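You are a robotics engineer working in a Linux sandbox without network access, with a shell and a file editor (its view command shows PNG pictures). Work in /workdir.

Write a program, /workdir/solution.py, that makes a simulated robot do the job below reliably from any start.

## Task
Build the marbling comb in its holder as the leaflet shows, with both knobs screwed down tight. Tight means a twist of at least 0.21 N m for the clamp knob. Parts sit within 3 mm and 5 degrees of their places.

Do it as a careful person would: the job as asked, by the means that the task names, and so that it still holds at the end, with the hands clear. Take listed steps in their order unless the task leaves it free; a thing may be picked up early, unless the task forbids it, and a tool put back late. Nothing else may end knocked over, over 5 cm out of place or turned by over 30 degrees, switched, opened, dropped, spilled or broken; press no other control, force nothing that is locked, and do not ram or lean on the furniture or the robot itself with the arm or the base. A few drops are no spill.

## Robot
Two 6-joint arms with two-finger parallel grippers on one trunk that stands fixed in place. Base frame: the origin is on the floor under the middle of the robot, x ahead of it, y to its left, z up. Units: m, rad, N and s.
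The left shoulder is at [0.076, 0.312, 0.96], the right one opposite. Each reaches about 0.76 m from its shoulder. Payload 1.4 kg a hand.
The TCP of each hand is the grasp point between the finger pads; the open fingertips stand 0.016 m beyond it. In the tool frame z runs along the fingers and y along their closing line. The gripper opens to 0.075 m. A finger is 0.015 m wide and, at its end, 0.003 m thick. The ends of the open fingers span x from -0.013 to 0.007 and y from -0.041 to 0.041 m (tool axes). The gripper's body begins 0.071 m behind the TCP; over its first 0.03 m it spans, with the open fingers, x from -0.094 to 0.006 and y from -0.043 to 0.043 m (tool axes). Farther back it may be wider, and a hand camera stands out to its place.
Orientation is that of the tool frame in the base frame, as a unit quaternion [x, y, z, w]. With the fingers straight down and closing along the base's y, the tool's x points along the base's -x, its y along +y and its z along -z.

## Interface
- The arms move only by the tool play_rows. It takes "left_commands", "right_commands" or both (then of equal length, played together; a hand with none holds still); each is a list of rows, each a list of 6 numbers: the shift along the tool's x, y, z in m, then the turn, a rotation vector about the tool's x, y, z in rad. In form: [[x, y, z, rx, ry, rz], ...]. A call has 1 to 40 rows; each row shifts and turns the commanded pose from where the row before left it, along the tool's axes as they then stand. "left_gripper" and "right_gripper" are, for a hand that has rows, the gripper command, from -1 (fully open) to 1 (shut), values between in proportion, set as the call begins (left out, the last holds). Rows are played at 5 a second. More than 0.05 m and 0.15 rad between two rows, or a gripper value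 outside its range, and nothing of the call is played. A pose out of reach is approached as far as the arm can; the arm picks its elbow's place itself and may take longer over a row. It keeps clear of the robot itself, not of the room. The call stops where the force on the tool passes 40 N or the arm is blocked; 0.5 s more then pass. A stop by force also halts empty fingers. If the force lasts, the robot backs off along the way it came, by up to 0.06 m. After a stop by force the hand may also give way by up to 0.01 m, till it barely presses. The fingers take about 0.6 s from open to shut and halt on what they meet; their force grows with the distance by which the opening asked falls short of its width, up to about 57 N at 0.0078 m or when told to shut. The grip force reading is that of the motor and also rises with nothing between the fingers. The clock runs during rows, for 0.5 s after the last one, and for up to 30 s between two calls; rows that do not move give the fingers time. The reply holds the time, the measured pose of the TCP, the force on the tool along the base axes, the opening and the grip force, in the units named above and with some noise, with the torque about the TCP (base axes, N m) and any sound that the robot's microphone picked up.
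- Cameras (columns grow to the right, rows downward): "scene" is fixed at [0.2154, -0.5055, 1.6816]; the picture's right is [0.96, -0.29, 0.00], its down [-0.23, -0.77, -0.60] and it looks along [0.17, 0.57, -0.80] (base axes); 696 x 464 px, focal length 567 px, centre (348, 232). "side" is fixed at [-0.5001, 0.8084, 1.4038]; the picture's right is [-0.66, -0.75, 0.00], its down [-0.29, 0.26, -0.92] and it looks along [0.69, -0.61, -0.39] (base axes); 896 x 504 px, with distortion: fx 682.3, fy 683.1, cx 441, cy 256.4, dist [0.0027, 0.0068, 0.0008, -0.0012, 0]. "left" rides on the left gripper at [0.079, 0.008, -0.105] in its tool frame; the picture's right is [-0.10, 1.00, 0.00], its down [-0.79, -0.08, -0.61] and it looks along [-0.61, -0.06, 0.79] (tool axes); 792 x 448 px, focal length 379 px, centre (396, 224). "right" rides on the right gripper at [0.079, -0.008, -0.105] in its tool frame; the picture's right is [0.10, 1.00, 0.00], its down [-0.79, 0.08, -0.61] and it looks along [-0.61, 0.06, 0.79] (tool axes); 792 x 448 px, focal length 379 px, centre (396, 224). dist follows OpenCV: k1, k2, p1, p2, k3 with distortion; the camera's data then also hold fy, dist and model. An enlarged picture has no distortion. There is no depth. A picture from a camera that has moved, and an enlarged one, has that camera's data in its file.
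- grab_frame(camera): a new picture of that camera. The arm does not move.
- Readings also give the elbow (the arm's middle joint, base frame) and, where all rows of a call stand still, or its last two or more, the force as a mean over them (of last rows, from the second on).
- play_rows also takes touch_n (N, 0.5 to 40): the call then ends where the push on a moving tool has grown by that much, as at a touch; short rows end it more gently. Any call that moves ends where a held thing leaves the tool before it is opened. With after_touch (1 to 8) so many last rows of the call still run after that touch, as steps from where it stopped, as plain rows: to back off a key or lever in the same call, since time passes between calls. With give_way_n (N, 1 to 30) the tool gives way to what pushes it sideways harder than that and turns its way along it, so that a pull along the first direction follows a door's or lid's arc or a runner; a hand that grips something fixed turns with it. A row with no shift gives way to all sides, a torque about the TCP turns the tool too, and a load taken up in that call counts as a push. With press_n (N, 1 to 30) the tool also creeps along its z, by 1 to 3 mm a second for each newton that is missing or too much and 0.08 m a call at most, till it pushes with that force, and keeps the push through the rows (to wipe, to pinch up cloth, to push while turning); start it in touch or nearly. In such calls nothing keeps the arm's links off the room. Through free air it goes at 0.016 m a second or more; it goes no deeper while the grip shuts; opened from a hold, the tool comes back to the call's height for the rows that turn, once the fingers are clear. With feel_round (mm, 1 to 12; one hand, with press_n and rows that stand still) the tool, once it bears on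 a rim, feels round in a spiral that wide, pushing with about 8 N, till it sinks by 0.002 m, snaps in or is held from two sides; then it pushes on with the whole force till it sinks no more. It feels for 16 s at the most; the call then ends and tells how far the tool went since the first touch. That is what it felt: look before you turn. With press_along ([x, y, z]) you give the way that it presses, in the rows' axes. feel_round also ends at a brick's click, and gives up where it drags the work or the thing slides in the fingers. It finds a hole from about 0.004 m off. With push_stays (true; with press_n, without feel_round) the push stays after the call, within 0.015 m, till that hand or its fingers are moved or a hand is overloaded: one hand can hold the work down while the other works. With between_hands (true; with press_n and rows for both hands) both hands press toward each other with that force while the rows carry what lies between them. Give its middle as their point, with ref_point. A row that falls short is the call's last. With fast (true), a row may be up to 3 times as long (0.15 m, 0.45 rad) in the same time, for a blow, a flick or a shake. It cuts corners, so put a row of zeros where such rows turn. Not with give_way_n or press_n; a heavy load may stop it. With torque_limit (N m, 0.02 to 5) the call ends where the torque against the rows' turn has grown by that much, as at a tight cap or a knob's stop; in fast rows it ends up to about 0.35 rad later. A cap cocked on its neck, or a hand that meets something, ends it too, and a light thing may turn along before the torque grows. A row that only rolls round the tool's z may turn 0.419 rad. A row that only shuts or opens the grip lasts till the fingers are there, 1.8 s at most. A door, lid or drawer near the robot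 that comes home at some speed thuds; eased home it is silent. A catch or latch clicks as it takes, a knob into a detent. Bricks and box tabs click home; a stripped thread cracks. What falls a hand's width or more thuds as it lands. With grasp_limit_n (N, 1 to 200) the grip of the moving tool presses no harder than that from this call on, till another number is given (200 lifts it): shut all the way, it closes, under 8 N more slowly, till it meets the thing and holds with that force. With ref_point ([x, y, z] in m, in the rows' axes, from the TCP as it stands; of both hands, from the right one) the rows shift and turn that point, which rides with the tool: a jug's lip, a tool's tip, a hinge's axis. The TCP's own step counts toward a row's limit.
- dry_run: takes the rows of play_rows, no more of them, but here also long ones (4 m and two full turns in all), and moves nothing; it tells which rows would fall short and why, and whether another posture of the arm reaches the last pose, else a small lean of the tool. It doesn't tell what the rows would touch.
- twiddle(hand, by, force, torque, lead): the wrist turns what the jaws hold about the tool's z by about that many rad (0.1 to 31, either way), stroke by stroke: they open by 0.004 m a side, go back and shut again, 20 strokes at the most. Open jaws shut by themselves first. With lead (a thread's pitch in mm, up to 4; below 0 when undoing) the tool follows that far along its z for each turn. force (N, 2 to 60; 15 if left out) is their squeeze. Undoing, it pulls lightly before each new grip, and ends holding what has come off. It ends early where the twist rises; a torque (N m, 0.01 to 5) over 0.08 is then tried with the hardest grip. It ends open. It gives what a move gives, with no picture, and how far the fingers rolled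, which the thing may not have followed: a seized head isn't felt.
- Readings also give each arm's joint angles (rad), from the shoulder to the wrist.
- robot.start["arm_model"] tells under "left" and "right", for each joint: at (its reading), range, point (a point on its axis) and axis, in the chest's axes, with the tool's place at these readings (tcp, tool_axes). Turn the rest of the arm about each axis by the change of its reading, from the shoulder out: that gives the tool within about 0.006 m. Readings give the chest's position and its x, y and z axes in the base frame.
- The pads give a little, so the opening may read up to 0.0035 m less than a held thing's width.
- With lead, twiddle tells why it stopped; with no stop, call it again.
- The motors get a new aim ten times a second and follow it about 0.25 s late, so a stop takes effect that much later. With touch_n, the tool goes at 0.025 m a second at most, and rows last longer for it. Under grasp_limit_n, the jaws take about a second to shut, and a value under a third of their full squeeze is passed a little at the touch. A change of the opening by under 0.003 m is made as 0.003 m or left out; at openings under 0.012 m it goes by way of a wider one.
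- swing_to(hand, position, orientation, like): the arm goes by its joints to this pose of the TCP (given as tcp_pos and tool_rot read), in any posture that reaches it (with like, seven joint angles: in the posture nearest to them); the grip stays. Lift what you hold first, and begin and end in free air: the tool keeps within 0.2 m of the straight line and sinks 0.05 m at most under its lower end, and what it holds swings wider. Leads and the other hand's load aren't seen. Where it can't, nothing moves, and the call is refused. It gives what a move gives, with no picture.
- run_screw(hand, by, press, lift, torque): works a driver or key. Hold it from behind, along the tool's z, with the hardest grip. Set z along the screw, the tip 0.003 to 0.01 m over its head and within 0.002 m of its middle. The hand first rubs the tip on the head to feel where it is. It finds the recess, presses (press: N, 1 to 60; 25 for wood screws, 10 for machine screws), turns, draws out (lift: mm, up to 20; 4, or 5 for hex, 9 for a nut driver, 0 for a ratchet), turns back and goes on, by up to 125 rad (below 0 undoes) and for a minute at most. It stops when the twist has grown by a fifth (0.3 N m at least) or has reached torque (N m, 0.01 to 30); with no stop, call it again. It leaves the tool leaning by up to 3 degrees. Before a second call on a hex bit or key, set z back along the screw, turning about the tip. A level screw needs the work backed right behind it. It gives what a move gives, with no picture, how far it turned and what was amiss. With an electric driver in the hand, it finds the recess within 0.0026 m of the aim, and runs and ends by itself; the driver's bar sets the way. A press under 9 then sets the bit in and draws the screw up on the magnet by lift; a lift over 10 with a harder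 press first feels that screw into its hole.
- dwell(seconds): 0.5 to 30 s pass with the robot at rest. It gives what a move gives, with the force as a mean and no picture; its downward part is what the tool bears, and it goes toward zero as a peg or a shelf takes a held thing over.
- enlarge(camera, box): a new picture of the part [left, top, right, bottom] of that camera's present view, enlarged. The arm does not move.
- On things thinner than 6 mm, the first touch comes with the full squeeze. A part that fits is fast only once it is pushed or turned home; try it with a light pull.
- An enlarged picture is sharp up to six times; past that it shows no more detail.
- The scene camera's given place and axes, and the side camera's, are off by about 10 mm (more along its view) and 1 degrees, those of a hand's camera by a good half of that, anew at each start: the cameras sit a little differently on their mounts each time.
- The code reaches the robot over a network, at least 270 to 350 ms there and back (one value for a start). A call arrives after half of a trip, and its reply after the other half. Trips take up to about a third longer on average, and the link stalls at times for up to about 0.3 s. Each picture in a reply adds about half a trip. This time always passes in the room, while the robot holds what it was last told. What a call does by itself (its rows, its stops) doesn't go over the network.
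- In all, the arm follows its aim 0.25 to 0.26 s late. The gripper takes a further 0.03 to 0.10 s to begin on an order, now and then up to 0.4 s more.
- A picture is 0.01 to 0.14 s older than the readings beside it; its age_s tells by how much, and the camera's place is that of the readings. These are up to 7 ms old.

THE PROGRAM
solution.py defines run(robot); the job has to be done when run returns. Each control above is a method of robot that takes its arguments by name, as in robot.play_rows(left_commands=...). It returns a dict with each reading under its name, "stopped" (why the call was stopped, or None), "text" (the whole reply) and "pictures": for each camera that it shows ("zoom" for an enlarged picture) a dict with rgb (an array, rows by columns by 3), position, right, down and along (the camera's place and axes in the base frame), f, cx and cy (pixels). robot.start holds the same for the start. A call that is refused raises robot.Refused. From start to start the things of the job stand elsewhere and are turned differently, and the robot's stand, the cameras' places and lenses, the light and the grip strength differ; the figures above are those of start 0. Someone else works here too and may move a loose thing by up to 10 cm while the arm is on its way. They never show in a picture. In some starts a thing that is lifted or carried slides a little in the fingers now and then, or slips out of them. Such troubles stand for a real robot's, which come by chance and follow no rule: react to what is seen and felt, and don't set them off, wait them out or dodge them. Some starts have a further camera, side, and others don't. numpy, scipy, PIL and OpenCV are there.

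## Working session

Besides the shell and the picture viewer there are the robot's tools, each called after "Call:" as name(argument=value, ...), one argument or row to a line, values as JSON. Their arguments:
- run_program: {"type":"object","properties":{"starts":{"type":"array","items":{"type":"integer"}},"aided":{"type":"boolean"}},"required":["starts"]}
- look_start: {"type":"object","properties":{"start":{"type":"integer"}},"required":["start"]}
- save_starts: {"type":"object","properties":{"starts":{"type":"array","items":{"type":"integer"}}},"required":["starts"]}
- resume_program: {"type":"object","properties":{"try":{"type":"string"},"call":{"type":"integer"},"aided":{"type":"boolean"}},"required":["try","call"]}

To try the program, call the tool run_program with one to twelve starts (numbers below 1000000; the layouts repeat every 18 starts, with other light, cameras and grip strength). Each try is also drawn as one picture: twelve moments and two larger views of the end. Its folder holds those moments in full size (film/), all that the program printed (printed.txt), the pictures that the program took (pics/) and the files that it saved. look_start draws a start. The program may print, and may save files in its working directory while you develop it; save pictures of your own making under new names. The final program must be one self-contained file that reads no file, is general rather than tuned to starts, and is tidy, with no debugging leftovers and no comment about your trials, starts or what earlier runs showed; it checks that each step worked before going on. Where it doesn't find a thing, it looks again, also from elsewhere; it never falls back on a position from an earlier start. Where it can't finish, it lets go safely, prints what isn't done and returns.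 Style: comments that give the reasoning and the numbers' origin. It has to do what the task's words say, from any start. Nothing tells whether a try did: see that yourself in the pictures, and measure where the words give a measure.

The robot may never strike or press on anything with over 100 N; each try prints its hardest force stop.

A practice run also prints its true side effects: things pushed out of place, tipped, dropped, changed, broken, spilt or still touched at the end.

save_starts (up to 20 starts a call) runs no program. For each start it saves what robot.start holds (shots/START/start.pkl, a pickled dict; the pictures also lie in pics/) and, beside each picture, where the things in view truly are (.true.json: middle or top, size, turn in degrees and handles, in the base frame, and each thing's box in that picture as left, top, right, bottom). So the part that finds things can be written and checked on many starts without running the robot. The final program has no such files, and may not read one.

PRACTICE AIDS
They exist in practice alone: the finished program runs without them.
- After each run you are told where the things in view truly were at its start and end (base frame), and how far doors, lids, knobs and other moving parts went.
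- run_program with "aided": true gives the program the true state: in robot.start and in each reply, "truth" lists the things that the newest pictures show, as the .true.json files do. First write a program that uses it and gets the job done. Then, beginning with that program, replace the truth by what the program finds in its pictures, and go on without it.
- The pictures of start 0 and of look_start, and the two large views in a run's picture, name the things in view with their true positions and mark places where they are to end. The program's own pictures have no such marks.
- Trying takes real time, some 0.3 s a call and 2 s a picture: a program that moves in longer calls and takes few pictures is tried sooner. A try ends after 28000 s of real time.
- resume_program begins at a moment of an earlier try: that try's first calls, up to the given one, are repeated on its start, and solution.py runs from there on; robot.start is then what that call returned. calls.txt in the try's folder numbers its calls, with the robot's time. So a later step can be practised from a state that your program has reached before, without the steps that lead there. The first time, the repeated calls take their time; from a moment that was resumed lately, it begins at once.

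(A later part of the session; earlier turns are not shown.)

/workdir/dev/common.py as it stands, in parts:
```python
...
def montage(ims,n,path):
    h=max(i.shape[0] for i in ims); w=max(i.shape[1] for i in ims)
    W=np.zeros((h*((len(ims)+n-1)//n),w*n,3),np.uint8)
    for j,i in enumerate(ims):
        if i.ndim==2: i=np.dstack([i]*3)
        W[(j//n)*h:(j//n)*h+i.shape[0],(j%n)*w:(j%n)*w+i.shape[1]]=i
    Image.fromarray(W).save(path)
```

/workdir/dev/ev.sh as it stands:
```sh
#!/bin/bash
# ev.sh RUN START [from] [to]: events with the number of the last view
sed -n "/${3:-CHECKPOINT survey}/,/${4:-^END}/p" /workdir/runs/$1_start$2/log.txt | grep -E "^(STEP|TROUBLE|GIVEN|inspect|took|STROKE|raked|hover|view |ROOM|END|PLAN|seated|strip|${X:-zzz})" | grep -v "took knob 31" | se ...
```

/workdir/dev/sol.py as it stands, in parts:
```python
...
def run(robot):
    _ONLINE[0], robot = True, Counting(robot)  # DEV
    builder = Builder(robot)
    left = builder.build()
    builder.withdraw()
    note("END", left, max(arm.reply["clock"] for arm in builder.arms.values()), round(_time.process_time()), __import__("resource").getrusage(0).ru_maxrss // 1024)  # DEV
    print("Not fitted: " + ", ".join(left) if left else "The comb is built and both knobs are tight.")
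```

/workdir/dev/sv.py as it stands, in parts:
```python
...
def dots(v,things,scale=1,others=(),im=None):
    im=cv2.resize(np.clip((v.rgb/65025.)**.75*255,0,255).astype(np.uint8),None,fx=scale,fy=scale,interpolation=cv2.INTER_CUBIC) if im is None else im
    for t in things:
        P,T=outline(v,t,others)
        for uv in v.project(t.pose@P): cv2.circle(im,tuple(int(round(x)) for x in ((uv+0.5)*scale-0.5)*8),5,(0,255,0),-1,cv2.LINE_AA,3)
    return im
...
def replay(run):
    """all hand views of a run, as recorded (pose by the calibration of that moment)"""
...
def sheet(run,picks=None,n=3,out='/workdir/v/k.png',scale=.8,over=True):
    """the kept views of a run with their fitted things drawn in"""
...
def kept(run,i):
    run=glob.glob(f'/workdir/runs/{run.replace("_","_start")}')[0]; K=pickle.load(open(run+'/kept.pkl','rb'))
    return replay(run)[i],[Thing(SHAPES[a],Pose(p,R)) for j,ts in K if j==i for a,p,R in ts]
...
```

```bash
cd /workdir; cat > dev/t53.py <<'EOF'
import os,re,sys,glob
for d in sorted(glob.glob(f'/workdir/runs/{sys.argv[1]}_start*')):
    clock=0; ev=[]
    for l in open(d+'/log.txt'):
        w=l.split()
        if w[0]=='play': clock=float(w[2])
        if w[0]=='CHECKPOINT' and w[1] in('survey','done5','done12','near','done15','done16','on0','done17','on1','done18'): ev=[e for e in ev if e[0]!=w[1]]+[(w[1],clock,os.path.getmtime(f'{d}/state_{w[1]}.pkl'))]
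    print(d[-2:],' '.join(f'{b[0]}:{b[1]-a[1]:.0f}s x{(b[2]-a[2])/max(b[1]-a[1],1):.1f}' for a,b in zip(ev,ev[1:])))
EOF
python dev/t53.py 023; awk '/CHECKPOINT on0/{f=1} f' runs/023_start74/log.txt | sed -n 14,40p | cut -c1-170
```

```text
72 done5:299s x2.9 done12:304s x3.2 near:325s x3.4 done15:106s x5.0
74 done5:297s x3.0 done12:341s x3.3 near:303s x3.5 done15:94s x4.3 done16:95s x4.2 on0:46s x5.3 done17:285s x11.3 on1:45s x4.3 done18:373s x10.0
76 done5:293s x3.0 done12:288s x3.3 near:103s x3.3 done15:392s x3.6 done16:128s x4.2 on0:34s x5.7 done17:302s x12.9 on1:42s x5.5 done18:342s x10.1
77 done5:324s x3.0 done12:326s x3.3 near:163s x3.4 done15:92s x4.4 done16:372s x3.5 on0:40s x4.6 done17:295s x10.2 on1:42s x4.1 done18:366s x13.2
78 done5:424s x2.9 done12:336s x3.3 near:494s x3.8 done15:138s x4.0 done16:142s x5.4 on0:40s x5.1 done17:409s x10.5 on1:127s x7.4 done18:392s x10.5
80 done5:287s x3.0 done12:368s x3.5 near:339s x3.6 done15:93s x5.2 done16:101s x4.4 on0:57s x7.3 done17:354s x11.6 on1:142s x3.6 done18:280s x10.0
81 done5:281s x3.0 done12:394s x3.6 near:467s x3.5 done15:106s x5.3 done16:132s x7.9 on0:159s x10.1 done17:440s x11.2 on1:54s x4.4 done18:411s x12.5
83 done5:282s x3.1 done12:350s x3.3 near:520s x3.9 done15:121s x3.9 done16:114s x4.5 on0:60s x7.0 done17:298s x11.1 on1:52s x4.3 done18:384s x10.9
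85 done5:285s x3.1 done12:343s x3.5 near:359s x3.6 done15:75s x4.4 done16:90s x4.7 on0:45s x5.4 done17:388s x10.8 on1:78s x3.8 done18:394s x11.4
86 done5:290s x3.0 done12:318s x3.4 near:1400s x3.4 done15:131s x4.5 done16:152s x5.1 on0:41s x4.1 done17:369s x12.1 on1:96s x7.4 done18:401s x11.1
88 done5:310s x3.0 done12:322s x3.3 near:428s x3.8 done15:109s x5.0 done16:484s x7.1 on0:50s x5.4 done17:383s x12.6 on1:58s x5.9 done18:394s x12.8
89 done5:300s x3.1 done12:335s x3.5 near:305s x3.5
settle [0.4 0.2 1.5] [-0.3 -0.  -0.1]
play right 1272.2 3 [ 0.5648 -0.2178  0.8629] [ 1.  -0.4  0.6] [-0.   0.   0.3] [ 1.28 -0.15  0.72] [-0.06  0.12  0.  ] 0.0294 11.2 
took knob 31.0 29.4
play right 1277.5 22 [ 0.5652 -0.2092  0.8628] [-0.7  0.1 -1.1] [ 0.  -0.1 -0.2] [-1.63 -1.24  0.07] [-0.01 -0.08 -0.01] 0.0294 10.8 
stroke 1 135.0 0.1 29.4 [-1.63 -1.24  0.07] [-0.01 -0.08 -0.01] False
play right 1283.7 25 [ 0.5659 -0.2184  0.8637] [-0.2  0.1 -0.5] [-0.1  0.2  0.3] [-2.06 -0.1  -0.31] [-0.01 -0.01 -0.01] 0.0423 0.1 
settle [ 0.3 -0.1  0.5] [ 0.  -0.2 -0.3]
play right 1286.2 3 [ 0.5655 -0.2185  0.8636] [ 0.2  0.2 -0.3] [0.1 0.  0.2] [-0.5   0.26  0.09] [-0.01  0.02  0.  ] 0.0294 11.4 
took knob 31.0 29.4
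play right 1291.6 22 [ 0.5652 -0.2091  0.8632] [-0.7 -0.  -1.5] [ 0.2  0.2 -0.2] [-1.36 -1.18  0.08] [0.05 0.07 0.06] 0.0294 11.1 
stroke 2 134.9 0.2 29.4 [-1.36 -1.18  0.08] [0.05 0.07 0.06] False
play right 1297.7 25 [ 0.5674 -0.2183  0.8642] [-1.7  0.  -1. ] [-0.   0.   0.2] [-1.89  0.55 -0.07] [ 0.   -0.05 -0.03] 0.0423 0.0 
settle [ 1.7 -0.   1. ] [ 0.  -0.  -0.2]
play right 1299.3 3 [ 0.565  -0.2185  0.8616] [-0.7  0.3  0.8] [ 0.  -0.1  0.1] [1.27 0.26 0.11] [-0.01 -0.02 -0.01] 0.0423 0.1 
settle [-0.7 -0.2 -1.6] [-0.1  0.1  0.1]
play right 1301.6 3 [ 0.5654 -0.2185  0.8632] [-1.1  0.3 -0.8] [0.1 0.2 0. ] [0.85 0.01 0.74] [-0.03  0.11  0.  ] 0.0294 10.3 
took knob 31.0 29.4
play right 1307.0 22 [ 0.5647 -0.2101  0.8626] [-0.3  1.  -0.9] [ 0.1 -0.  -0.3] [-2.1  -1.02  0.28] [-0.03  0.01  0.03] 0.0294 9.1 
stroke 3 135.0 0.2 29.4 [-2.1  -1.02  0.28] [-0.03  0.01  0.03] False
play right 1313.1 25 [ 0.566  -0.2184  0.8639] [-0.4  0.1 -0.6] [ 0.1 -0.2 -0.1] [-0.18  0.3   0.01] [ 0.02 -0.01  0.03] 0.0423 0.0 
settle [ 0.3 -0.2  0.7] [-0.1  0.2  0.2]
play right 1315.7 3 [ 0.5659 -0.2186  0.8643] [-0.2  0.4 -0.9] [ 0.  -0.2 -0.1] [-1.29  0.29  0.34] [ 0.   -0.05 -0.01] 0.0291 14.2 
took knob 31.0 29.1
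play right 1321.0 22 [ 0.5655 -0.2104  0.8639] [-1.   1.3 -2.2] [ 0.3 -0.  -0.2] [-1.26 -0.19  1.29] [-0.06 -0.11  0.05] 0.0291 13.8 
stroke 4 135.0 0.2 29.1 [-1.26 -0.19  1.29] [-0.06 -0.11  0.05] False
play right 1326.9 25 [ 0.5671 -0.2188  0.8651] [-1.4  0.5 -1.9] [ 0.1 -0.   0.2] [-1.61  0.29  0.11] [-0.02 -0.01 -0.05] 0.042 0.0 
look right [0.25 0.14 0.09] [ 0.15 -0.12 -0.06]
```

```bash
cd /workdir; awk '/^view 182$/{f=1} /^view 186$/{f=0} f' runs/023_start72/log.txt | cut -c1-200; cd dev; python -c "
from sv import *
print(sheet('023_72',[181,182,183,184,185,199],3,scale=.55))"
```

```text
view 182
in hand 0.96 258 [-0.1  0.2 -0.9  0.3 -0.2 -0.1]
on 1 [[-0.5, -1.4, -8.3], [1.4, -1.4, -5.6]] [-1.   0.3  0.6]
play left 1398.1 4 [0.5601 0.033  0.8705] [-0.9  0.3 -0.9] [-0.3  0.1 -0.1] [-0.2   0.31  0.58] [0.02 0.03 0.04] 0.0636 0.0 
play left 1399.6 5 [0.5342 0.0353 0.8681] [-29.9  -1.3   1. ] [-0.4 -0.1  0.1] [ 0.8 -1.4  0.3] [ 0.02  0.03 -0.04] 0.0636 0.0 
STOP clock: 1399.6
left_tcp_pos: [0.5443, 0.059, 0.8619]
left_tool_rot: [0.49, 0.509, 0.494, 0.507]
left_ft_force: [0.8, -1.4, 0.3]
left_torque: [0.02, 0.03, -0.04]
left_opening: 0.0636
left_grip_force: 0.0
left_joint angles: [0.731, 1.047, 0.0, 1.904, -1.382, 2.307, -1.541]
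left_elbow: [0.245, 0.1339, 1.0919]
left hand out of reach, approached as far as the arm can: row 3 (row 3: the arm would meet the other arm; short by 0.015 m and 0.0 rad)
right_tcp_pos: [0.3941, 0.0247, 1.0545]
right_tool_rot: [0.061, 0.953, 0.107, 0.277]
right_ft_force: [0.7, 1.0, 0.2]
right_torque: [-0.02, 0.03, 0.02]
right_
look right [0.   0.   0.01] [ 0.01 -0.01 -0.  ]
view 183
look right [ 0. -0.  0.] [ 0. -0. -0.]
view 184
bar 0.66 124 [ 1.7 -0.9  0.8] [ 0.3  0.2 -0.1] 0.78 103 [-0.4 -0.1  0. ]
seated clamp bar 0.87 263 0 [-0.9 -0.3 12.2 -0.3 -0.6 -0.1]
TROUBLE a clamp bar does not seem to sit in its place persist:2418/lay:2245/confirm:2113
play right 1405.2 3 [ 0.3928 -0.0113  1.0393] [ 1.3  2.2 -2.5] [-0.2 -0.  -0. ] [-0.74 -0.79 -0.82] [-0.01  0.01 -0.03] 0.0101 0.2 
play right 1407.1 5 [ 0.395  -0.01    1.0937] [-0.7  0.9 -2.1] [-0.3  0.1 -0. ] [-1.2 -1.4 -2.2] [ 0.03 -0.02  0.04] 0.0101 0.0 
play right 1410.7 14 [ 0.2779 -0.4305  0.9795] [2.1 0.7 0.7] [-0.1 -0.3  0.1] [-0.1  0.9  0.7] [ 0.01  0.02 -0.03] 0.0101 0.1 
play left 1412.7 5 [0.5349 0.035  0.9225] [-0.7  0.2  0.6] [-0.2 -0.3  0.1] [ 1.8 -0.3 -1. ] [0.03 0.01 0.01] 0.0636 0.0 
viewpoint left 1021 0.82
play left 1417.6 18 [0.56   0.0063 0.9147] [ 0.1 -0.1 -2.6] [-0.2  0.4 -0.2] [-0.41  0.61 -0.48] [ 0.02 -0.01  0.  ] 0.0 0.0 
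look left [ 0.24 -0.35  0.09] [-0.03  0.09 -0.05]
view 185
bar 0.95 20 [ 2.4  0.9 -0. ] [-0.   0.   0.1] 0.9 19 [ 0. -0. -0.]
seated clamp bar 0.53 177 0 [ 0.4  0.1 10.6  2.3  3.6  0.2]
play left 1424.8 16 [0.2795 0.428  0.9775] [0.4 2.  2.5] [ 0.   0.2 -0.6] [0.6 0.3 1. ] [0.01 0.   0.03] 0.0 0.1 
play right 1428.1 12 [ 0.3408 -0.0778  0.9145] [ 1.5  0.1 -1.9] [-0.3  0.1  0.1] [-1.9 -0.4 -0.6] [0.01 0.01 0.  ] 0.0 36.8 
look right [ 0.14  0.2  -0.23] [-0.12  0.07  0.04]
[181, 182, 183, 184, 183, 184, 185, 185, 199, 199]
```

View /workdir/v/k.png

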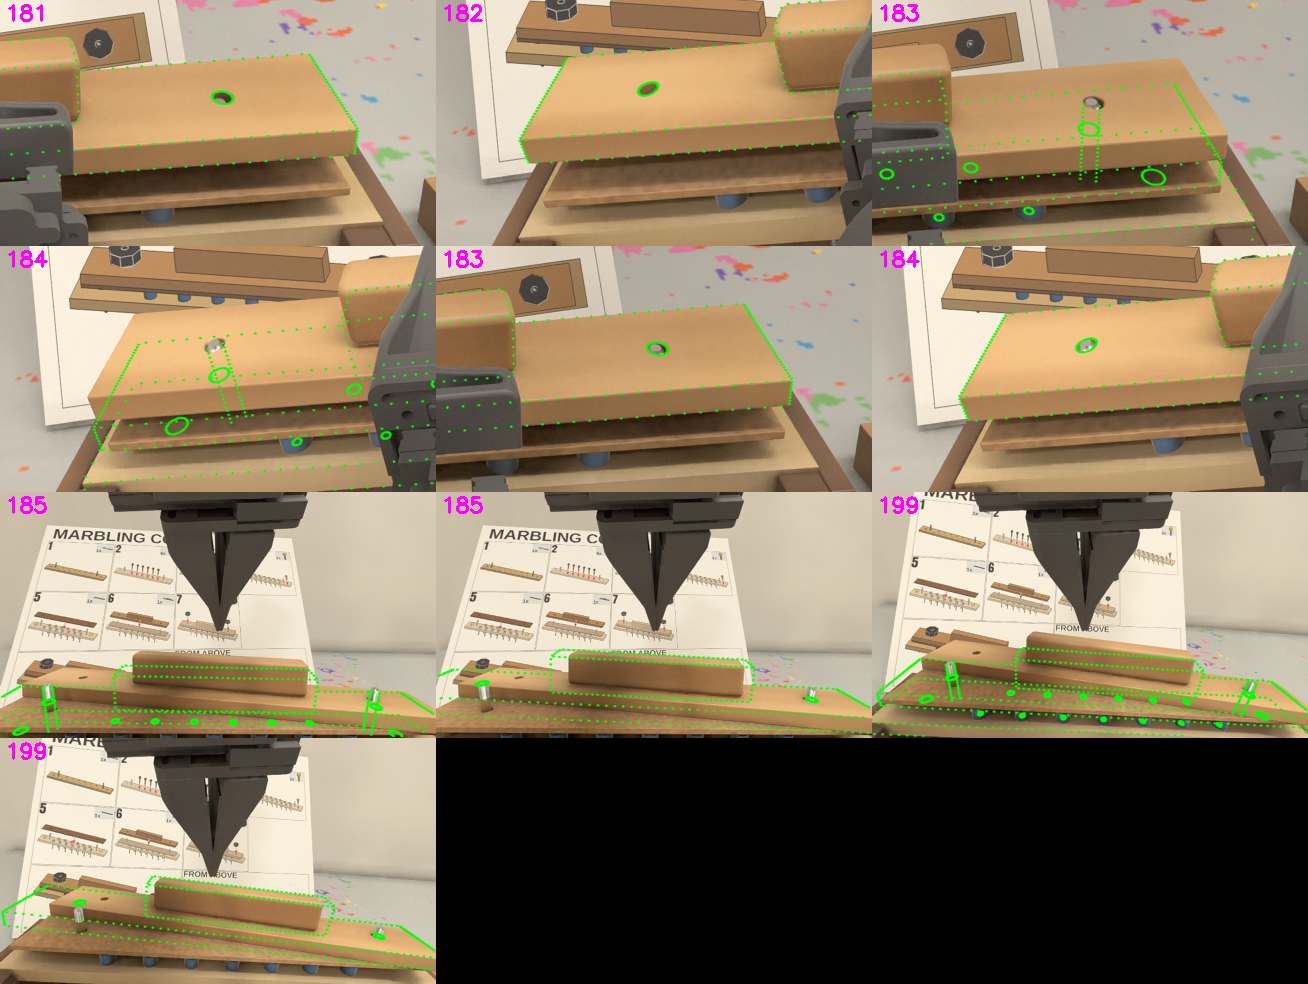

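```bash
cd /workdir; grep -hE "other arm|out of reach, appr|blocked" runs/02[0-3]_start*/log.txt | grep -vE "^(play|TROUBLE)" | sed -E 's/[0-9.]+/N/g' | sort | uniq -c | cut -c1-220; grep -cE "other arm" runs/02[0-3]_start*/log.txt | grep -v ":0"; X="bar|in hand|on |off|viewpoint|meeting|face" W=150 dev/ev.sh 023 89 "CHECKPOINT near" | head -36
```

```text
      1 left hand out of reach, approached as far as the arm can: row N (row N: joint N at its end (N is at the shoulder); short by N m and N rad)
      1 left hand out of reach, approached as far as the arm can: row N (row N: the arm would meet the other arm; short by N m and N rad)
     16 left hand out of reach, approached as far as the arm can: row N (row N: the arm would meet the robot's body; short by N m and N rad)
runs/023_start72/log.txt:3
: viewpoint left 1599 0.56
148: inspect cork strip 0.99 279 0.94 [-0.8 -1.4 1.2 -0.5 1.4 0.1] at [-118.6 -1. 15.3] 0.0
148: PLAN cork strip left 0.77 [-0. 82.4538 7.7502] [-110. -110. 30.] None
149: hover 0.85 64 [-1. -0.2 -0.5] [-1.5 0.7 -2.9]
149: took cork strip 44.0 43.0
149: face [-6. -0. -2.] 10 -1.0 0.97
149: meeting [0.5308 0.0565 0.9541] 19 0.24
149: took cork strip 4.0 3.0
149: viewpoint left 851 0.49
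151: in hand 1.0 239 [ 1.6 0.8 -2.1 -1.1 0. 0.5]
151: bar 0.93 275 [0.7 0.4 0.5] [-0.2 0.3 -0. ] 0.97 267 [-0.1 -0. 0.1]
153: in hand 0.96 233 [-0.8 0.2 -1.1 -0.1 0.1 0.1]
153: off [[0.6, -0.8, 3.1], [0.0, -0.8, 3.9]]
155: in hand 1.0 240 [ 1.3 -1.3 1.2 0.1 -0.1 -0.2]
155: off [[1.0, -1.3, 4.7], [3.0, -1.3, 6.3]]
157: in hand 0.98 238 [ 0.2 -1.4 0. 0.1 -0.1 -0.1]
157: off [[0.3, -1.3, 2.7], [-0.5, -1.3, 2.0]]
159: in hand 0.93 224 [ 0.3 -0.7 -1. -0.1 0.1 -0.1]
159: on 0 [[0.4, -0.5, -8.6], [-0.5, -0.5, -9.7]] [ 1.5 0.9 -0.9]
161: bar 0.88 91 [ 0.5 -0.3 1.2] [-0.3 0. -0.2] 0.98 89 [-0. 0. 0.1]
161: seated cork strip 0.57 109 0 [-0.2 1.1 6.5 2.4 0.9 -0.1]
161: TROUBLE a cork strip does not seem to sit in its place lay:2245/confirm:2113
161: viewpoint right 854 0.8
162: bar 0.93 291 [1. 0.4 1.8] [ 0.3 -0.3 -0.5] 0.94 245 [-0. 0. 0.]
162: seated cork strip 0.45 122 0 [ 0.2 -0.4 1.8 -2. -0.5 -0.2]
174: strip cork strip [np.float64(0.3), np.float64(0.26), np.float64(0.27), np.float64(0.27)]
174: strip clamp bar [np.float64(0.61), np.float64(0.42), np.float64(0.44), np.float64(0.37)]
174: viewpoint right 1817 0.58
175: inspect clamp bar 0.87 344 0.93 [-1. -0.1 2. 0.4 -0.1 0.1] at [-192.9 -13.9 24.2] 0.0
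175: PLAN clamp bar right 0.86 [-0. -0. 19.3] [ 127. -127. -0.] None
176: hover 0.89 85 [-0.8 0. 1.7] [ 1. -0.8 2.5]
176: took clamp bar 18.0 17.8
176: viewpoint right 1833 0.19
177: inspect cork strip 0.4 52 0.37 [-3.9 -0.3 -5.4 12. 11. 0.5] at [ -94.2 -208.7 11.1] 0.0
177: TROUBLE a cork strip is not where it was lay:2233/fetch_strip:2223/fetch:1974/inspect:1665
177: viewpoint right 860 0.87
```

```bash
cd /workdir; for s in 72 74 76 77 78 80 81 83 85 86 88 89; do echo "== $s"; grep -E "^(on [0-9]|seated (cork|clamp)|TROUBLE|STEP 1[567])" runs/023_start$s/log.txt | awk '/STEP 15/{f=1} /STEP 17/{f=0} f' | sed -E 's/persist.*//' | tr -s ' ' | cut -c1-75 | grep -vE "not where|STEP" | head -16; done
```

```text
== 72
on 0 [[0.3, -0.1, 0.8], [0.1, -0.1, -5.0]] [-1.3 0.2 1.2]
on 1 [[-0.3, -0.4, -6.5], [1.2, -0.4, -7.5]] [-1.5 1. 0.7]
seated cork strip 0.86 204 0 [ 0.7 -0.8 16.2 0. 1.3 -0. ]
TROUBLE a cork strip does not seem to sit in its place 
seated cork strip 1.0 274 0 [ 0. -0.3 -0.4 -0.1 0. -0.2]
TROUBLE the right hand stopped on its way: stopped in row 16 (left hand): t
seated clamp bar 0.43 141 0 [-1.3 0.9 0.2 5.1 1.6 -0.2]
on 0 [[0.7, 0.1, -1.9], [0.5, 0.1, 1.5]] [-0.4 0.7 1.5]
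on 1 [[-0.5, -1.4, -8.3], [1.4, -1.4, -5.6]] [-1. 0.3 0.6]
seated clamp bar 0.87 263 0 [-0.9 -0.3 12.2 -0.3 -0.6 -0.1]
TROUBLE a clamp bar does not seem to sit in its place 
seated clamp bar 0.53 177 0 [ 0.4 0.1 10.6 2.3 3.6 0.2]
seated clamp bar 0.51 195 0 [ 0.4 -1. 9.7 3.3 4. -0.6]
seated clamp bar 0.53 191 0 [-0.4 0.1 7.3 2.2 2.4 -0.1]
seated clamp bar 0.49 183 0 [ 0.1 -0.1 10. 3.5 4.1 -0.4]
== 74
on 0 [[0.3, -0.1, -8.5], [-0.4, -0.1, -9.0]] [-0.9 1.6 0.8]
seated cork strip 0.86 196 0 [-0.3 0.6 -0.3 -0. -0. 0.1]
on 0 [[0.6, -0.1, -8.6], [0.2, -0.1, -9.2]] [-0.5 1.4 -0.5]
seated clamp bar 0.89 212 0 [-0.4 -1. -0.4 0.1 0.1 0.2]
== 76
TROUBLE the left fingers missed a cork strip 
seated cork strip 0.46 99 0 [-0.4 0.2 -9.2 1.3 0. 0. ]
TROUBLE the hands find no place to meet 
seated cork strip 0.46 104 0 [ 0.1 -0.1 6.7 3.8 -0.1 0.1]
on 0 [[-0.5, 0.5, -8.1], [0.2, 0.5, -8.1]] [-0.1 0.9 0.8]
seated cork strip 0.85 190 0 [-0.1 0.5 15.6 0.3 0. 0. ]
TROUBLE a cork strip does not seem to sit in its place 
seated cork strip 0.95 226 0 [-0.2 0.2 16. -0.1 -0.1 -0.1]
seated cork strip 0.98 253 0 [-0.2 0.6 16. -0. 0. -0.1]
seated cork strip 0.99 255 0 [-0.3 0.5 15.9 -0.1 0.1 -0.2]
TROUBLE a cork strip does not go home 
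seated cork strip 0.94 238 0 [ 0. 0.6 15.9 -0.1 -0.2 -0.1]
seated cork strip 0.95 249 0 [-0.3 0.2 16.1 0. -0.2 0. ]
seated cork strip 0.99 248 0 [ 0.7 -0.3 -0.4 -0. 0.2 -0.1]
on 0 [[-0.4, 0.0, -5.0], [-0.5, 0.0, -5.9]] [-0.2 1.1 0.6]
seated clamp bar 0.89 251 0 [-0.8 -0.8 6.6 2.5 0.2 0.1]
== 77
on 0 [[-0.2, -0.0, -6.1], [0.0, -0.1, -8.9]] [ 0.3 -1.9 0.9]
seated cork strip 0.99 232 0 [-0.3 0.3 -0.4 -0. 0. -0. ]
on 0 [[-0.7, -0.5, -6.8], [-0.9, -0.5, -7.7]] [-0.5 0.7 -1. ]
seated clamp bar 0.85 263 0 [-0.1 -0.3 13. 0.1 3.9 -0.1]
TROUBLE a clamp bar does not seem to sit in its place 
seated clamp bar 0.86 294 0 [ 0.7 -1.2 11.7 0. 3.4 0.2]
seated clamp bar 0.93 342 0 [ 2.4 -0.3 12.7 0.3 3.7 -0.3]
seated clamp bar 0.89 309 0 [ 0.8 -1.2 11.7 0.1 3.1 0.2]
TROUBLE a clamp bar does not go home 
seated clamp bar 0.91 312 0 [ 0.9 -1.3 11.6 0.3 3.2 0.3]
seated clamp bar 0.78 260 0 [ 1. -1.4 11.8 0.2 3.5 0.2]
seated clamp bar 0.9 315 0 [ 0.9 -1.4 11.5 0.3 3.3 0.3]
TROUBLE a clamp bar does not go home 
seated clamp bar 0.93 348 0 [ 2.7 -0.9 12.6 0.2 3.8 -0.3]
seated clamp bar 0.91 310 0 [ 1. -1.6 11.4 0.4 3. 0.3]
seated clamp bar 0.91 334 0 [-0.9 -1.4 11.4 0.2 -4.7 0.3]
== 78
on 0 [[-0.7, -0.9, -7.9], [0.2, -0.9, -8.1]] [-1.6 0.1 1.2]
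seated cork strip 0.96 233 0 [-1. 0.9 15.4 -5.4 -4.2 -0.4]
TROUBLE a cork strip does not seem to sit in its place 
seated cork strip 0.99 291 0 [-0.5 0.5 15.2 -5.3 -3.6 -0.1]
seated cork strip 0.99 267 0 [ 1. 0. -0.4 -0. 0.2 0. ]
on 0 [[1.5, -0.0, 1.0], [1.5, -0.0, 1.1]] [-1.2 -0.6 0.4]
on 1 [[0.2, -0.8, -6.7], [-0.9, -0.8, -9.3]] [-0.5 -0.9 0.3]
seated clamp bar 0.79 234 0 [-0.6 -0.7 7.3 -2.3 -0.3 0. ]
TROUBLE a clamp bar does not seem to sit in its place 
TROUBLE the right hand stopped on its way: fell short 
seated clamp bar 0.86 303 0 [-0.6 -0.7 6.3 -2.4 -1.2 0.2]
seated clamp bar 0.91 232 0 [-0.2 -0.3 -0.7 -0.2 -1. 0.1]
== 80
on 0 [[0.5, -0.5, -1.7], [0.0, -0.5, -7.3]] [0.1 0.3 0.8]
on 1 [[0.1, -0.3, -9.1], [-1.0, -0.3, -9.9]] [ 0.9 0.3 -0.3]
seated cork strip 0.82 191 0 [ 0.1 -0.4 -0.4 0.1 0.1 -0. ]
on 0 [[-0.8, -0.2, -6.7], [0.1, -0.2, -7.1]] [-0.2 -0.2 0. ]
seated clamp bar 0.82 181 0 [ 0.4 0.3 -0.6 -0. 0.1 0. ]
== 81
TROUBLE a knob has been moved 
on 0 [[0.1, 0.2, -5.9], [0.7, 0.1, 0.3]] [-0.7 -1. 1.8]
on 1 [[0.2, 0.3, -9.0], [-0.6, 0.3, -9.4]] [-1.3 0.3 0.4]
seated cork strip 0.96 209 0 [ 0. -0.6 -0.4 0.1 -0. 0.1]
on 0 [[-0.8, 0.6, 0.8], [-0.5, 0.6, -0.4]] [-0.4 0.1 0.4]
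on 1 [[-2.9, 1.4, 1.4], [-2.3, 1.4, 2.3]] [ 1.4 0.4 -0.6]
on 2 [[1.1, 2.1, 0.4], [-5.9, 2.0, 2.3]] [-2.3 0.8 0.3]
on 0 [[2.8, 0.9, 0.9], [0.9, 0.9, 0.4]] [-1.9 0.5 1.5]
on 1 [[-0.0, 0.6, -8.5], [0.0, 0.6, -8.7]] [-0.4 1.4 0.3]
seated clamp bar 0.74 184 0 [-0.6 0.4 -0.6 0. 0.2 0.1]
== 83
on 0 [[0.7, 0.2, -6.7], [0.4, 0.2, -8.2]] [-0.5 0.8 0.1]
seated cork strip 1.0 203 0 [ 1.1 0.5 14.8 -0.3 0.1 0.1]
TROUBLE a cork strip does not seem to sit in its place 
seated cork strip 0.9 237 0 [ 0.7 0.6 15.8 -0. -0.2 0.3]
seated cork strip 0.99 263 0 [-0.2 -0.2 -0.6 -0.1 0. -0.1]
on 0 [[-0.3, -0.3, -5.7], [-0.2, -0.3, -5.0]] [-0.9 -0.3 -0.3]
seated clamp bar 0.89 239 0 [-0.8 -0.8 6.9 2.5 0.2 0.1]
TROUBLE a clamp bar does not seem to sit in its place 
seated clamp bar 0.93 327 0 [-0.4 -0. 6.3 2.3 -0.5 -0. ]
seated clamp bar 0.79 240 0 [ 0.6 -0.9 -0.9 0.2 -0.5 0. ]
== 85
on 0 [[-0.3, 0.5, -7.0], [-0.4, 0.5, -8.6]] [-0.7 1. 0.4]
seated cork strip 0.9 207 0 [-0.3 0.6 -0.4 0. 0.1 -0.1]
on 0 [[-0.7, 0.1, -9.1], [-0.2, 0.1, -8.7]] [-0.3 1. 0.1]
seated clamp bar 0.85 177 0 [-0.3 -0.1 -0.4 0.2 -0.1 0.2]
== 86
on 0 [[1.4, -0.7, -0.1], [0.2, -0.7, -0.6]] [-3.1 3.9 2.6]
on 1 [[-0.6, -0.2, -6.3], [1.6, -0.2, -7.0]] [-1.5 2.1 0.8]
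seated cork strip 0.87 208 0 [ 0.8 -0.8 15.8 0. -0.1 -0.1]
TROUBLE a cork strip does not seem to sit in its place 
seated cork strip 0.98 266 0 [ 1. -0.3 15.7 -0.3 0.2 -0.3]
seated cork strip 0.99 268 0 [ 0.9 0.1 -0.6 -0.1 0.1 0.1]
on 0 [[1.9, -0.1, -3.2], [2.5, -0.2, 1.2]] [-0.9 -0.3 -0.1]
on 1 [[0.7, -1.0, -9.8], [-0.6, -1.0, -10.6]] [-0.3 -0.4 -0.2]
seated clamp bar 0.87 243 0 [-0.6 -0.1 5.3 -3.2 1.9 -0. ]
TROUBLE a clamp bar does not seem to sit in its place 
seated clamp bar 0.93 334 0 [-0.4 0.3 4.8 -3.4 1.3 -0.1]
seated clamp bar 0.92 271 0 [ 0.2 0.1 -0.9 -0.3 -0.6 0.1]
== 88
on 0 [[0.4, 1.4, -0.1], [-0.0, 1.4, 1.3]] [0.1 0.6 3.2]
on 1 [[-0.1, -0.9, -9.0], [-2.4, -0.9, -9.6]] [-0.5 -0.7 -0.4]
seated cork strip 0.87 194 0 [-0.4 -0.6 -0.4 0.1 0.3 0.1]
on 0 [[1.5, -0.8, 0.7], [0.8, -0.8, 0.8]] [-1. 0.7 1.3]
on 1 [[1.1, -1.9, 1.4], [1.1, -1.9, 0.7]] [-2.1 0.3 1.6]
on 2 [[0.6, -2.2, 1.6], [0.6, -2.2, 0.9]] [-1. 1. 0.6]
on 0 [[2.2, -0.0, 1.4], [1.5, -0.1, 0.5]] [-2. 0.4 1.7]
on 1 [[0.8, -1.4, 1.6], [1.4, -1.4, 0.5]] [-2.4 1.8 1.7]
on 2 [[1.3, -1.5, 1.8], [1.9, -1.5, 0.6]] [0.8 0. 0.1]
on 0 [[1.7, -0.4, 1.7], [0.6, -0.4, 0.3]] [-0.6 0.3 1.9]
on 1 [[0.9, -1.7, 1.9], [1.1, -1.8, 0.2]] [-1.4 1.4 2. ]
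on 2 [[0.6, -2.0, 2.1], [0.8, -2.0, 0.4]] [ 0.9 -0.9 0.1]
on 0 [[1.2, 0.4, 1.8], [0.4, 0.4, -0.1]] [-1.9 0.4 2.4]
on 1 [[-0.1, -0.4, 1.6], [0.1, -0.4, -0.3]] [-1.9 0.5 1.6]
on 2 [[1.0, -0.9, 1.8], [0.7, -0.9, -0.1]] [-1.8 0.7 1.6]
on 0 [[1.5, -0.7, 1.6], [1.4, -0.7, 0.1]] [-3.1 0.1 2.2]
== 89
on 0 [[0.4, -0.5, -8.6], [-0.5, -0.5, -9.7]] [ 1.5 0.9 -0.9]
seated cork strip 0.57 109 0 [-0.2 1.1 6.5 2.4 0.9 -0.1]
TROUBLE a cork strip does not seem to sit in its place 
seated cork strip 0.45 122 0 [ 0.2 -0.4 1.8 -2. -0.5 -0.2]
seated cork strip 0.37 100 0 [-0.5 -0.6 4.3 -2.4 0.5 -0. ]
seated cork strip 0.39 106 0 [-1. -0.4 11.4 3.2 2.4 -0.1]
seated cork strip 0.39 111 0 [-0.1 -0.5 0.7 -1.8 0.6 0. ]
seated cork strip 0.36 95 0 [-0.3 0.3 16.7 0.2 1.7 0.3]
```

```bash
cd /workdir; awk '/^view 157$/{f=1} /^view 163$/{f=0} f' runs/023_start89/log.txt | cut -c1-180; cd dev; python -c "
from sv import *
L=replay('/workdir/runs/023_start89')
montage([cv2.resize(L[i].rgb[::-1,::-1].astype('u1'),(435,246)) for i in (158,159,160,161,162,163)],3,'/workdir/v/k.png')"
```

```text
view 157
in hand 0.98 238 [ 0.2 -1.4  0.   0.1 -0.1 -0.1]
off [[0.3, -1.3, 2.7], [-0.5, -1.3, 2.0]]
play right 1088.7 5 [ 0.6109 -0.0048  0.8436] [-0.8  0.2 -0.8] [ 0.3  0.1 -0.2] [ 1.5  0.9 -0.9] [-0.08 -0.02 -0.01] 0.003 60.5 
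look left [0.   0.   0.01] [ 0. -0.  0.]
view 158
look left [0. 0. 0.] [0. 0. 0.]
view 159
in hand 0.93 224 [ 0.3 -0.7 -1.  -0.1  0.1 -0.1]
on 0 [[0.4, -0.5, -8.6], [-0.5, -0.5, -9.7]] [ 1.5  0.9 -0.9]
play right 1092.4 4 [ 0.6112 -0.0047  0.843 ] [-1.1  0.1 -0.2] [ 0.4 -0.  -0.2] [-0.38 -0.34 -0.18] [ 0.01  0.03 -0.02] 0.019 0.0 
play right 1094.4 5 [ 0.5566 -0.0165  0.842 ] [-0.2 -0.1  1.3] [ 0.5 -0.3 -0.3] [ 1.6  0.5 -0.6] [-0.05  0.01  0.01] 0.019 0.2 
look left [0.   0.   0.01] [-0. -0.  0.]
view 160
look left [ 0.    0.01 -0.  ] [ 0. -0.  0.]
view 161
bar 0.88 91 [ 0.5 -0.3  1.2] [-0.3  0.  -0.2] 0.98 89 [-0.   0.   0.1]
seated cork strip 0.57 109 0 [-0.2  1.1  6.5  2.4  0.9 -0.1]
TROUBLE a cork strip does not seem to sit in its place persist:2418/lay:2245/confirm:2113
play right 1100.5 5 [ 0.5567 -0.0167  0.8991] [-0.3  0.1 -0.8] [ 0.2  0.1 -0.3] [ 0.4 -0.1 -0.6] [0.03 0.02 0.  ] 0.019 0.0 
play right 1105.5 20 [ 0.2792 -0.4278  0.9822] [ 0.8 -2.2 -2.2] [ 0.4  0.2 -0.2] [ 1.  -0.9  1.1] [-0.02  0.06  0.  ] 0.019 0.1 
play left 1107.2 3 [0.5025 0.081  1.0069] [-0.  -0.3 -0.6] [-0.1  0.4  0. ] [-1.17  0.36 -0.65] [0.03 0.03 0.04] 0.0099 0.0 
play left 1109.2 5 [0.5033 0.081  1.0631] [-0.9 -0.2 -1.8] [-0.1  0.4  0. ] [ 1.8 -0.5  1.7] [-0.01  0.    0.02] 0.0099 0.2 
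viewpoint right 854 0.8
play left 1112.9 13 [0.2811 0.4297 0.9809] [-1.1  0.4 -0.9] [-0.1 -0.  -0.2] [1.2 0.6 0.3] [-0.02  0.    0.05] 0.0099 0.1 
play right 1117.2 17 [ 0.5495 -0.0207  0.9244] [ 0.7 -0.2 -2. ] [-0.   0.1 -0.2] [-1.61 -0.35 -0.38] [0.03 0.01 0.02] 0.0 32.2 
look right [-0.25 -0.24  0.01] [-0.08  0.02 -0.05]
view 162
bar 0.93 291 [1.  0.4 1.8] [ 0.3 -0.3 -0.5] 0.94 245 [-0.  0.  0.]
seated cork strip 0.45 122 0 [ 0.2 -0.4  1.8 -2.  -0.5 -0.2]
play right 1122.2 5 [ 0.3924 -0.0801  0.9054] [-2.1  0.3 -1.4] [0.2 0.2 0.3] [-2.7 -1.2  0.2] [-0.01 -0.01 -0.05] 0.0 32.8 
look right [-0.94  0.04  0.2 ] [-0.13  0.03 -0.03]
```

View /workdir/v/k.png

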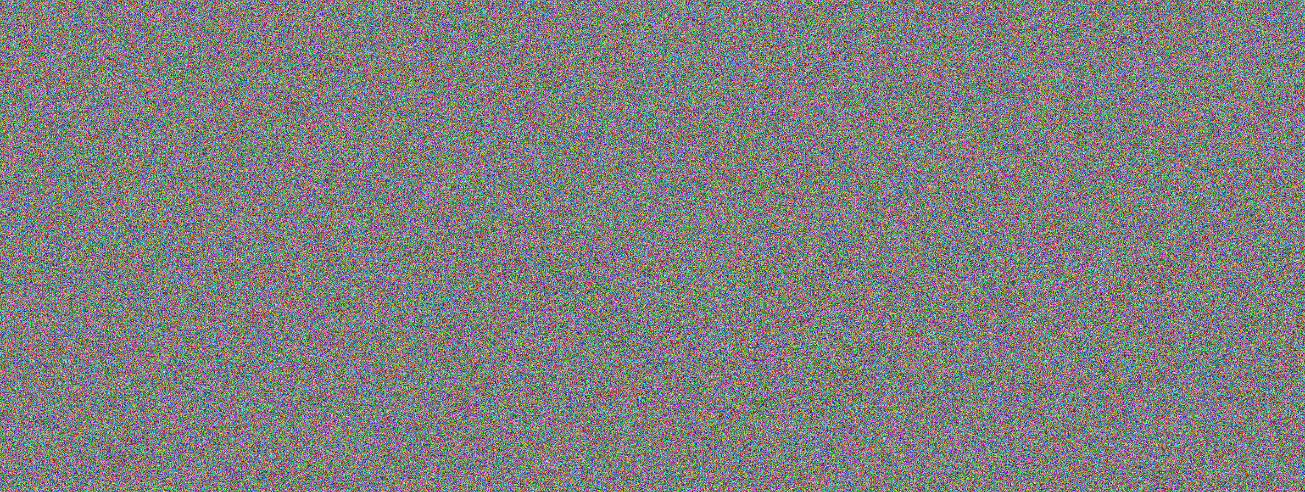

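```bash
cd /workdir/dev; cat >> sv.py <<'EOF'
def plain(run,picks,n=3,scale=.55):
    L=replay(glob.glob(f'/workdir/runs/{run.replace("_","_start")}')[0]); ims=[]
    for i in picks:
        v=L[i]; im=dots(v,[],scale*792/v.size[0])[::-1,::-1].copy(); cv2.putText(im,str(i),(5,20),0,.7,(255,0,255),2); ims.append(im)
    montage(ims,n,'/workdir/v/k.png')
EOF
python -c "
from sv import *
plain('023_89',(156,157,158,159,160,161),2,.7)"
```

```text
(no output)
```

View /workdir/v/k.png

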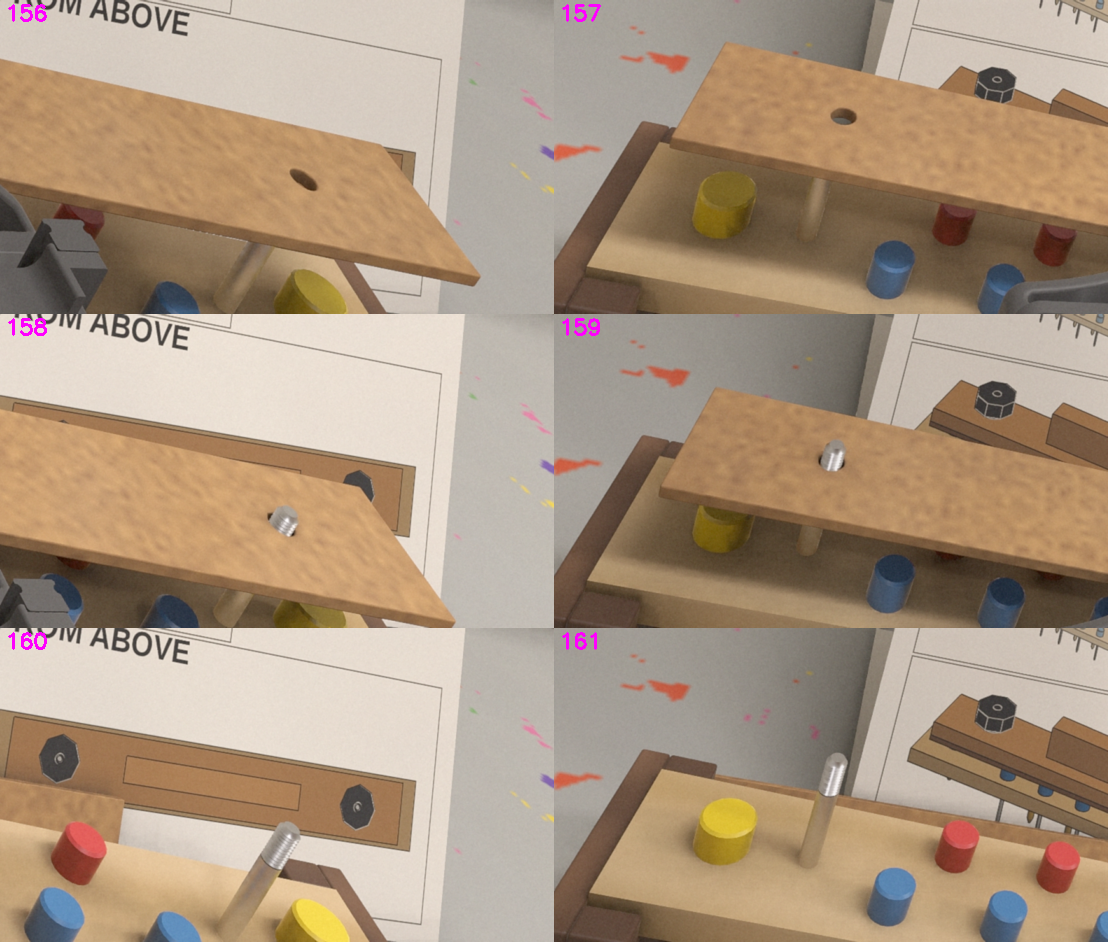

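```bash
cd /workdir; X="bar|in hand|on |off|viewpoint|meeting|face" W=110 dev/ev.sh 023 88 "STEP 16" "STEP 17" | awk 'NR<32 || /off|TROUB|face|on 0/' | head -62
```

```text
: STEP 16 clamp bar 1238.9 243
: viewpoint right 1964 0.62
162: inspect clamp bar 0.88 345 0.75 [ 1. -10.4 -0.1 0. -0.6 -0.3] at [-192.2 -58.4 23.9] 0.0
162: PLAN clamp bar right 0.37 [ -0. -40. 19.3] [ 127. -127. -0.] None
163: hover 0.75 62 [ 0.4 -1.8 1. ] [-1.4 -0.5 0.7]
163: took clamp bar 18.0 17.8
163: face [-2. 30. 8.] 0 1.0 0.43
163: meeting [ 0.435 -0.1664 0.9016] 2 0.14
163: took clamp bar 40.0 39.8
163: viewpoint right 745 0.28
165: in hand 0.6 122 [ 6.8 4.9 -1.5 0. -1. -0.1]
165: in hand 0.61 125 [ 8.8 4.2 -2.6 0. -1.4 0. ]
165: in hand 0.61 126 [ 8.9 4.1 -2.7 0. -1.4 -0. ]
165: in hand 0.61 126 [ 9.1 4. -2.8 0.1 -1.4 0.1]
165: bar 0.83 105 [-0.6 2.4 1. ] [-0. -0.1 0.1] 0.98 65 [ 0.1 0.1 -0. ]
167: in hand 0.58 129 [ 5.2 3.2 -0.2 0.2 -0.9 -0. ]
167: in hand 0.58 131 [ 7.4 2.7 -1.5 0.1 -1.2 -0.2]
167: in hand 0.58 130 [ 7.6 2.7 -1.6 0.1 -1.2 -0.3]
167: in hand 0.58 131 [ 7.6 2.7 -1.6 0.1 -1.2 -0.3]
167: off [[0.4, 0.3, 3.0], [0.0, 0.3, 2.0]]
169: in hand 0.55 127 [ 7.3 3.7 -0.3 0.1 -1.1 -0.1]
169: in hand 0.55 127 [ 8. 3.5 -0.7 0.1 -1.2 -0.2]
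169: in hand 0.56 131 [ 7.6 3.6 -0.5 0.2 -1.1 -0.1]
169: in hand 0.57 131 [ 7.6 3.6 -0.4 0.1 -1.2 -0.1]
169: on 0 [[1.5, -0.8, 0.7], [0.8, -0.8, 0.8]] [-1. 0.7 1.3]
171: in hand 0.59 136 [ 7.3 3.2 -0.4 0.2 -1. -0.3]
171: in hand 0.59 136 [ 7.7 3. -0.6 0.3 -1.1 -0.2]
171: in hand 0.6 138 [ 8.2 2.6 -0.9 0.5 -1.3 0. ]
171: in hand 0.61 140 [ 8.4 2.5 -1. 0.5 -1.4 0.1]
171: on 1 [[1.1, -1.9, 1.4], [1.1, -1.9, 0.7]] [-2.1 0.3 1.6]
173: in hand 0.6 139 [ 8.3 3.5 -0.9 0.4 -1.2 0.1]
177: off [[-0.5, -0.1, 2.3], [-0.3, -0.1, 2.9]]
179: on 0 [[2.2, -0.0, 1.4], [1.5, -0.1, 0.5]] [-2. 0.4 1.7]
187: off [[-0.1, -0.1, 2.7], [-0.3, -0.2, 4.3]]
189: on 0 [[1.7, -0.4, 1.7], [0.6, -0.4, 0.3]] [-0.6 0.3 1.9]
197: off [[0.2, 0.2, 2.7], [0.3, 0.2, 2.9]]
199: on 0 [[1.2, 0.4, 1.8], [0.4, 0.4, -0.1]] [-1.9 0.4 2.4]
207: off [[0.3, -0.1, 3.7], [0.2, -0.1, 2.8]]
209: on 0 [[1.5, -0.7, 1.6], [1.4, -0.7, 0.1]] [-3.1 0.1 2.2]
213: TROUBLE a clamp bar does not go over its stud lay:2240/lower_over:2203
228: face [-2. 30. 8.] 0 1.0 0.43
232: off [[-1.8, -0.6, 1.8], [-0.7, -0.6, 2.3]]
234: off [[-0.2, -0.1, 1.7], [-0.4, -0.1, 1.7]]
236: on 0 [[1.7, -0.8, 1.6], [1.1, -0.8, 1.8]] [-2.4 0.6 1.8]
240: TROUBLE a clamp bar does not seem to sit in its place lay:2245/confirm:2113
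```

```bash
cd /workdir/dev; python -c "
from sv import *
import sv
K=pickle.load(open('/workdir/runs/023_start88/kept.pkl','rb'))
print(sheet('023_88',[166,167,168,169],2,scale=.7))"; cd ..;  X="in hand|on |off|viewpoint" W=110 dev/ev.sh 023 88 "face.*" "STEP 17" | tail -n 32 | cut -c1-90; X="in hand|on |off|viewpoint|bar" W=90 dev/ev.sh 023 81 "STEP 16" "STEP 17" | tail -n +6 | awk '!/in hand/ || !s[$1]++' | head -24
```

```text
[166, 167, 168, 169]
211: on 1 [[0.0, -1.9, 2.2], [1.2, -1.9, 0.3]] [-0.9 1.5 0.4]
213: in hand 0.54 123 [ 6.7 3.2 -0. 0.8 -0.7 -0. ]
213: in hand 0.51 119 [ 4.7 3.1 1.5 1.4 -0.9 0.8]
213: in hand 0.33 74 [ 5.1 13. 10.1 -1.9 9.5 -3.9]
213: in hand 0.55 127 [ 9. 2.2 -1.3 1. -1.2 0.2]
213: on 2 [[-0.0, -2.8, 2.4], [0.6, -2.8, 0.0]] [-1.3 0.4 0.6]
213: TROUBLE a clamp bar does not go over its stud lay:2240/lower_over:2203
213: took clamp bar 18.0 17.8
213: viewpoint left 832 0.77
214: seated clamp bar 0.46 162 0 [ 0.6 0.5 4.7 -0.7 1.8 0.1]
226: strip clamp bar [np.float64(0.53), np.float64(0.38), np.float64(0.38), np.float64(0.3
226: viewpoint right 1877 0.59
227: inspect clamp bar 0.92 362 0.64 [-1.3 0.8 3.7 0.4 -0.4 0. ] at [-194. 0.6 25.8] 0.0
227: PLAN clamp bar right 0.37 [ -0. -40. 19.3] [ 127. -127. -0.] None
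228: hover 0.79 83 [ 0.5 -1.7 3.3] [-1.5 -0.9 2.6]
228: took clamp bar 18.0 17.8
228: took clamp bar 40.0 39.7
228: viewpoint right 774 0.25
230: in hand 0.95 231 [ 8.9 3.3 -1.4 -0. -1.1 -0.4]
232: in hand 0.94 228 [-0.7 -1.4 0.5 0. -0.1 -0.1]
232: off [[-1.8, -0.6, 1.8], [-0.7, -0.6, 2.3]]
234: in hand 0.97 231 [-0.1 -0.1 -0.6 0.1 0. -0.1]
234: off [[-0.2, -0.1, 1.7], [-0.4, -0.1, 1.7]]
236: in hand 0.95 232 [ 0.1 -0. 1.3 0. -0.1 0.1]
236: on 0 [[1.7, -0.8, 1.6], [1.1, -0.8, 1.8]] [-2.4 0.6 1.8]
238: in hand 0.94 226 [ 0.4 1.2 -0.9 0.3 0.3 0.1]
238: on 1 [[1.1, -0.3, -8.2], [0.2, -0.3, -6.1]] [ 0.2 -0.1 0.6]
240: seated clamp bar 0.88 234 0 [-1.7 -1.4 7.6 2.7 -0.3 0.3]
240: TROUBLE a clamp bar does not seem to sit in its place lay:2245/confirm:2113
240: viewpoint left 781 0.74
241: seated clamp bar 0.91 275 0 [-0.1 -0.7 -1. 0.3 -0.4 0.4]
241: STEP 17 knob 1723.1 316
187: took clamp bar 18.0 17.5
187: took clamp bar 40.0 39.5
187: viewpoint right 627 0.25
189: in hand 0.95 172 [ 3.3 2.3 -0.5 0.1 0.8 0.2]
191: in hand 0.97 205 [-0. -0. 0.1 0. -0.1 -0. ]
191: off [[-0.1, 0.3, 4.3], [-0.0, 0.3, 3.4]]
193: in hand 0.98 215 [ 0.2 0.2 0.2 -0.2 -0.1 0.1]
193: on 0 [[-0.8, 0.6, 0.8], [-0.5, 0.6, -0.4]] [-0.4 0.1 0.4]
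195: in hand 0.97 211 [ 0.7 0.2 -0.1 0.1 -0.3 0.6]
195: on 1 [[-2.9, 1.4, 1.4], [-2.3, 1.4, 2.3]] [ 1.4 0.4 -0.6]
197: in hand 0.98 210 [-0.4 -1.3 0.1 0. -0.3 1.2]
197: on 2 [[1.1, 2.1, 0.4], [-5.9, 2.0, 2.3]] [-2.3 0.8 0.3]
199: in hand 0.96 173 [-0.4 -1.1 -1. 0. 0.2 0. ]
199: bar 0.77 99 [1. 1.4 0.8] [ 0.1 -0.1 -0. ] 0.93 50 [0.1 0. 0.1]
201: in hand 0.96 181 [ 0.5 0.3 0.4 0. -0. -0. ]
201: off [[0.9, 0.5, 4.7], [0.1, 0.5, 4.1]]
203: in hand 0.95 181 [-0.6 -0.2 0.1 -0. 0. -0. ]
203: off [[-1.3, 0.2, 2.1], [-0.3, 0.2, 3.4]]
205: in hand 0.94 178 [-0.1 -0.1 -0. 0. -0.1 -0. ]
205: off [[-0.8, 0.3, 3.3], [0.1, 0.3, 2.8]]
207: in hand 0.95 210 [ 0.5 0.9 1.2 -0. -0. -0. ]
207: on 0 [[2.8, 0.9, 0.9], [0.9, 0.9, 0.4]] [-1.9 0.5 1.5]
209: in hand 0.96 221 [-0.4 -0.6 -0.8 0.1 0. -0. ]
209: on 1 [[-0.0, 0.6, -8.5], [0.0, 0.6, -8.7]] [-0.4 1.4 0.3]
```

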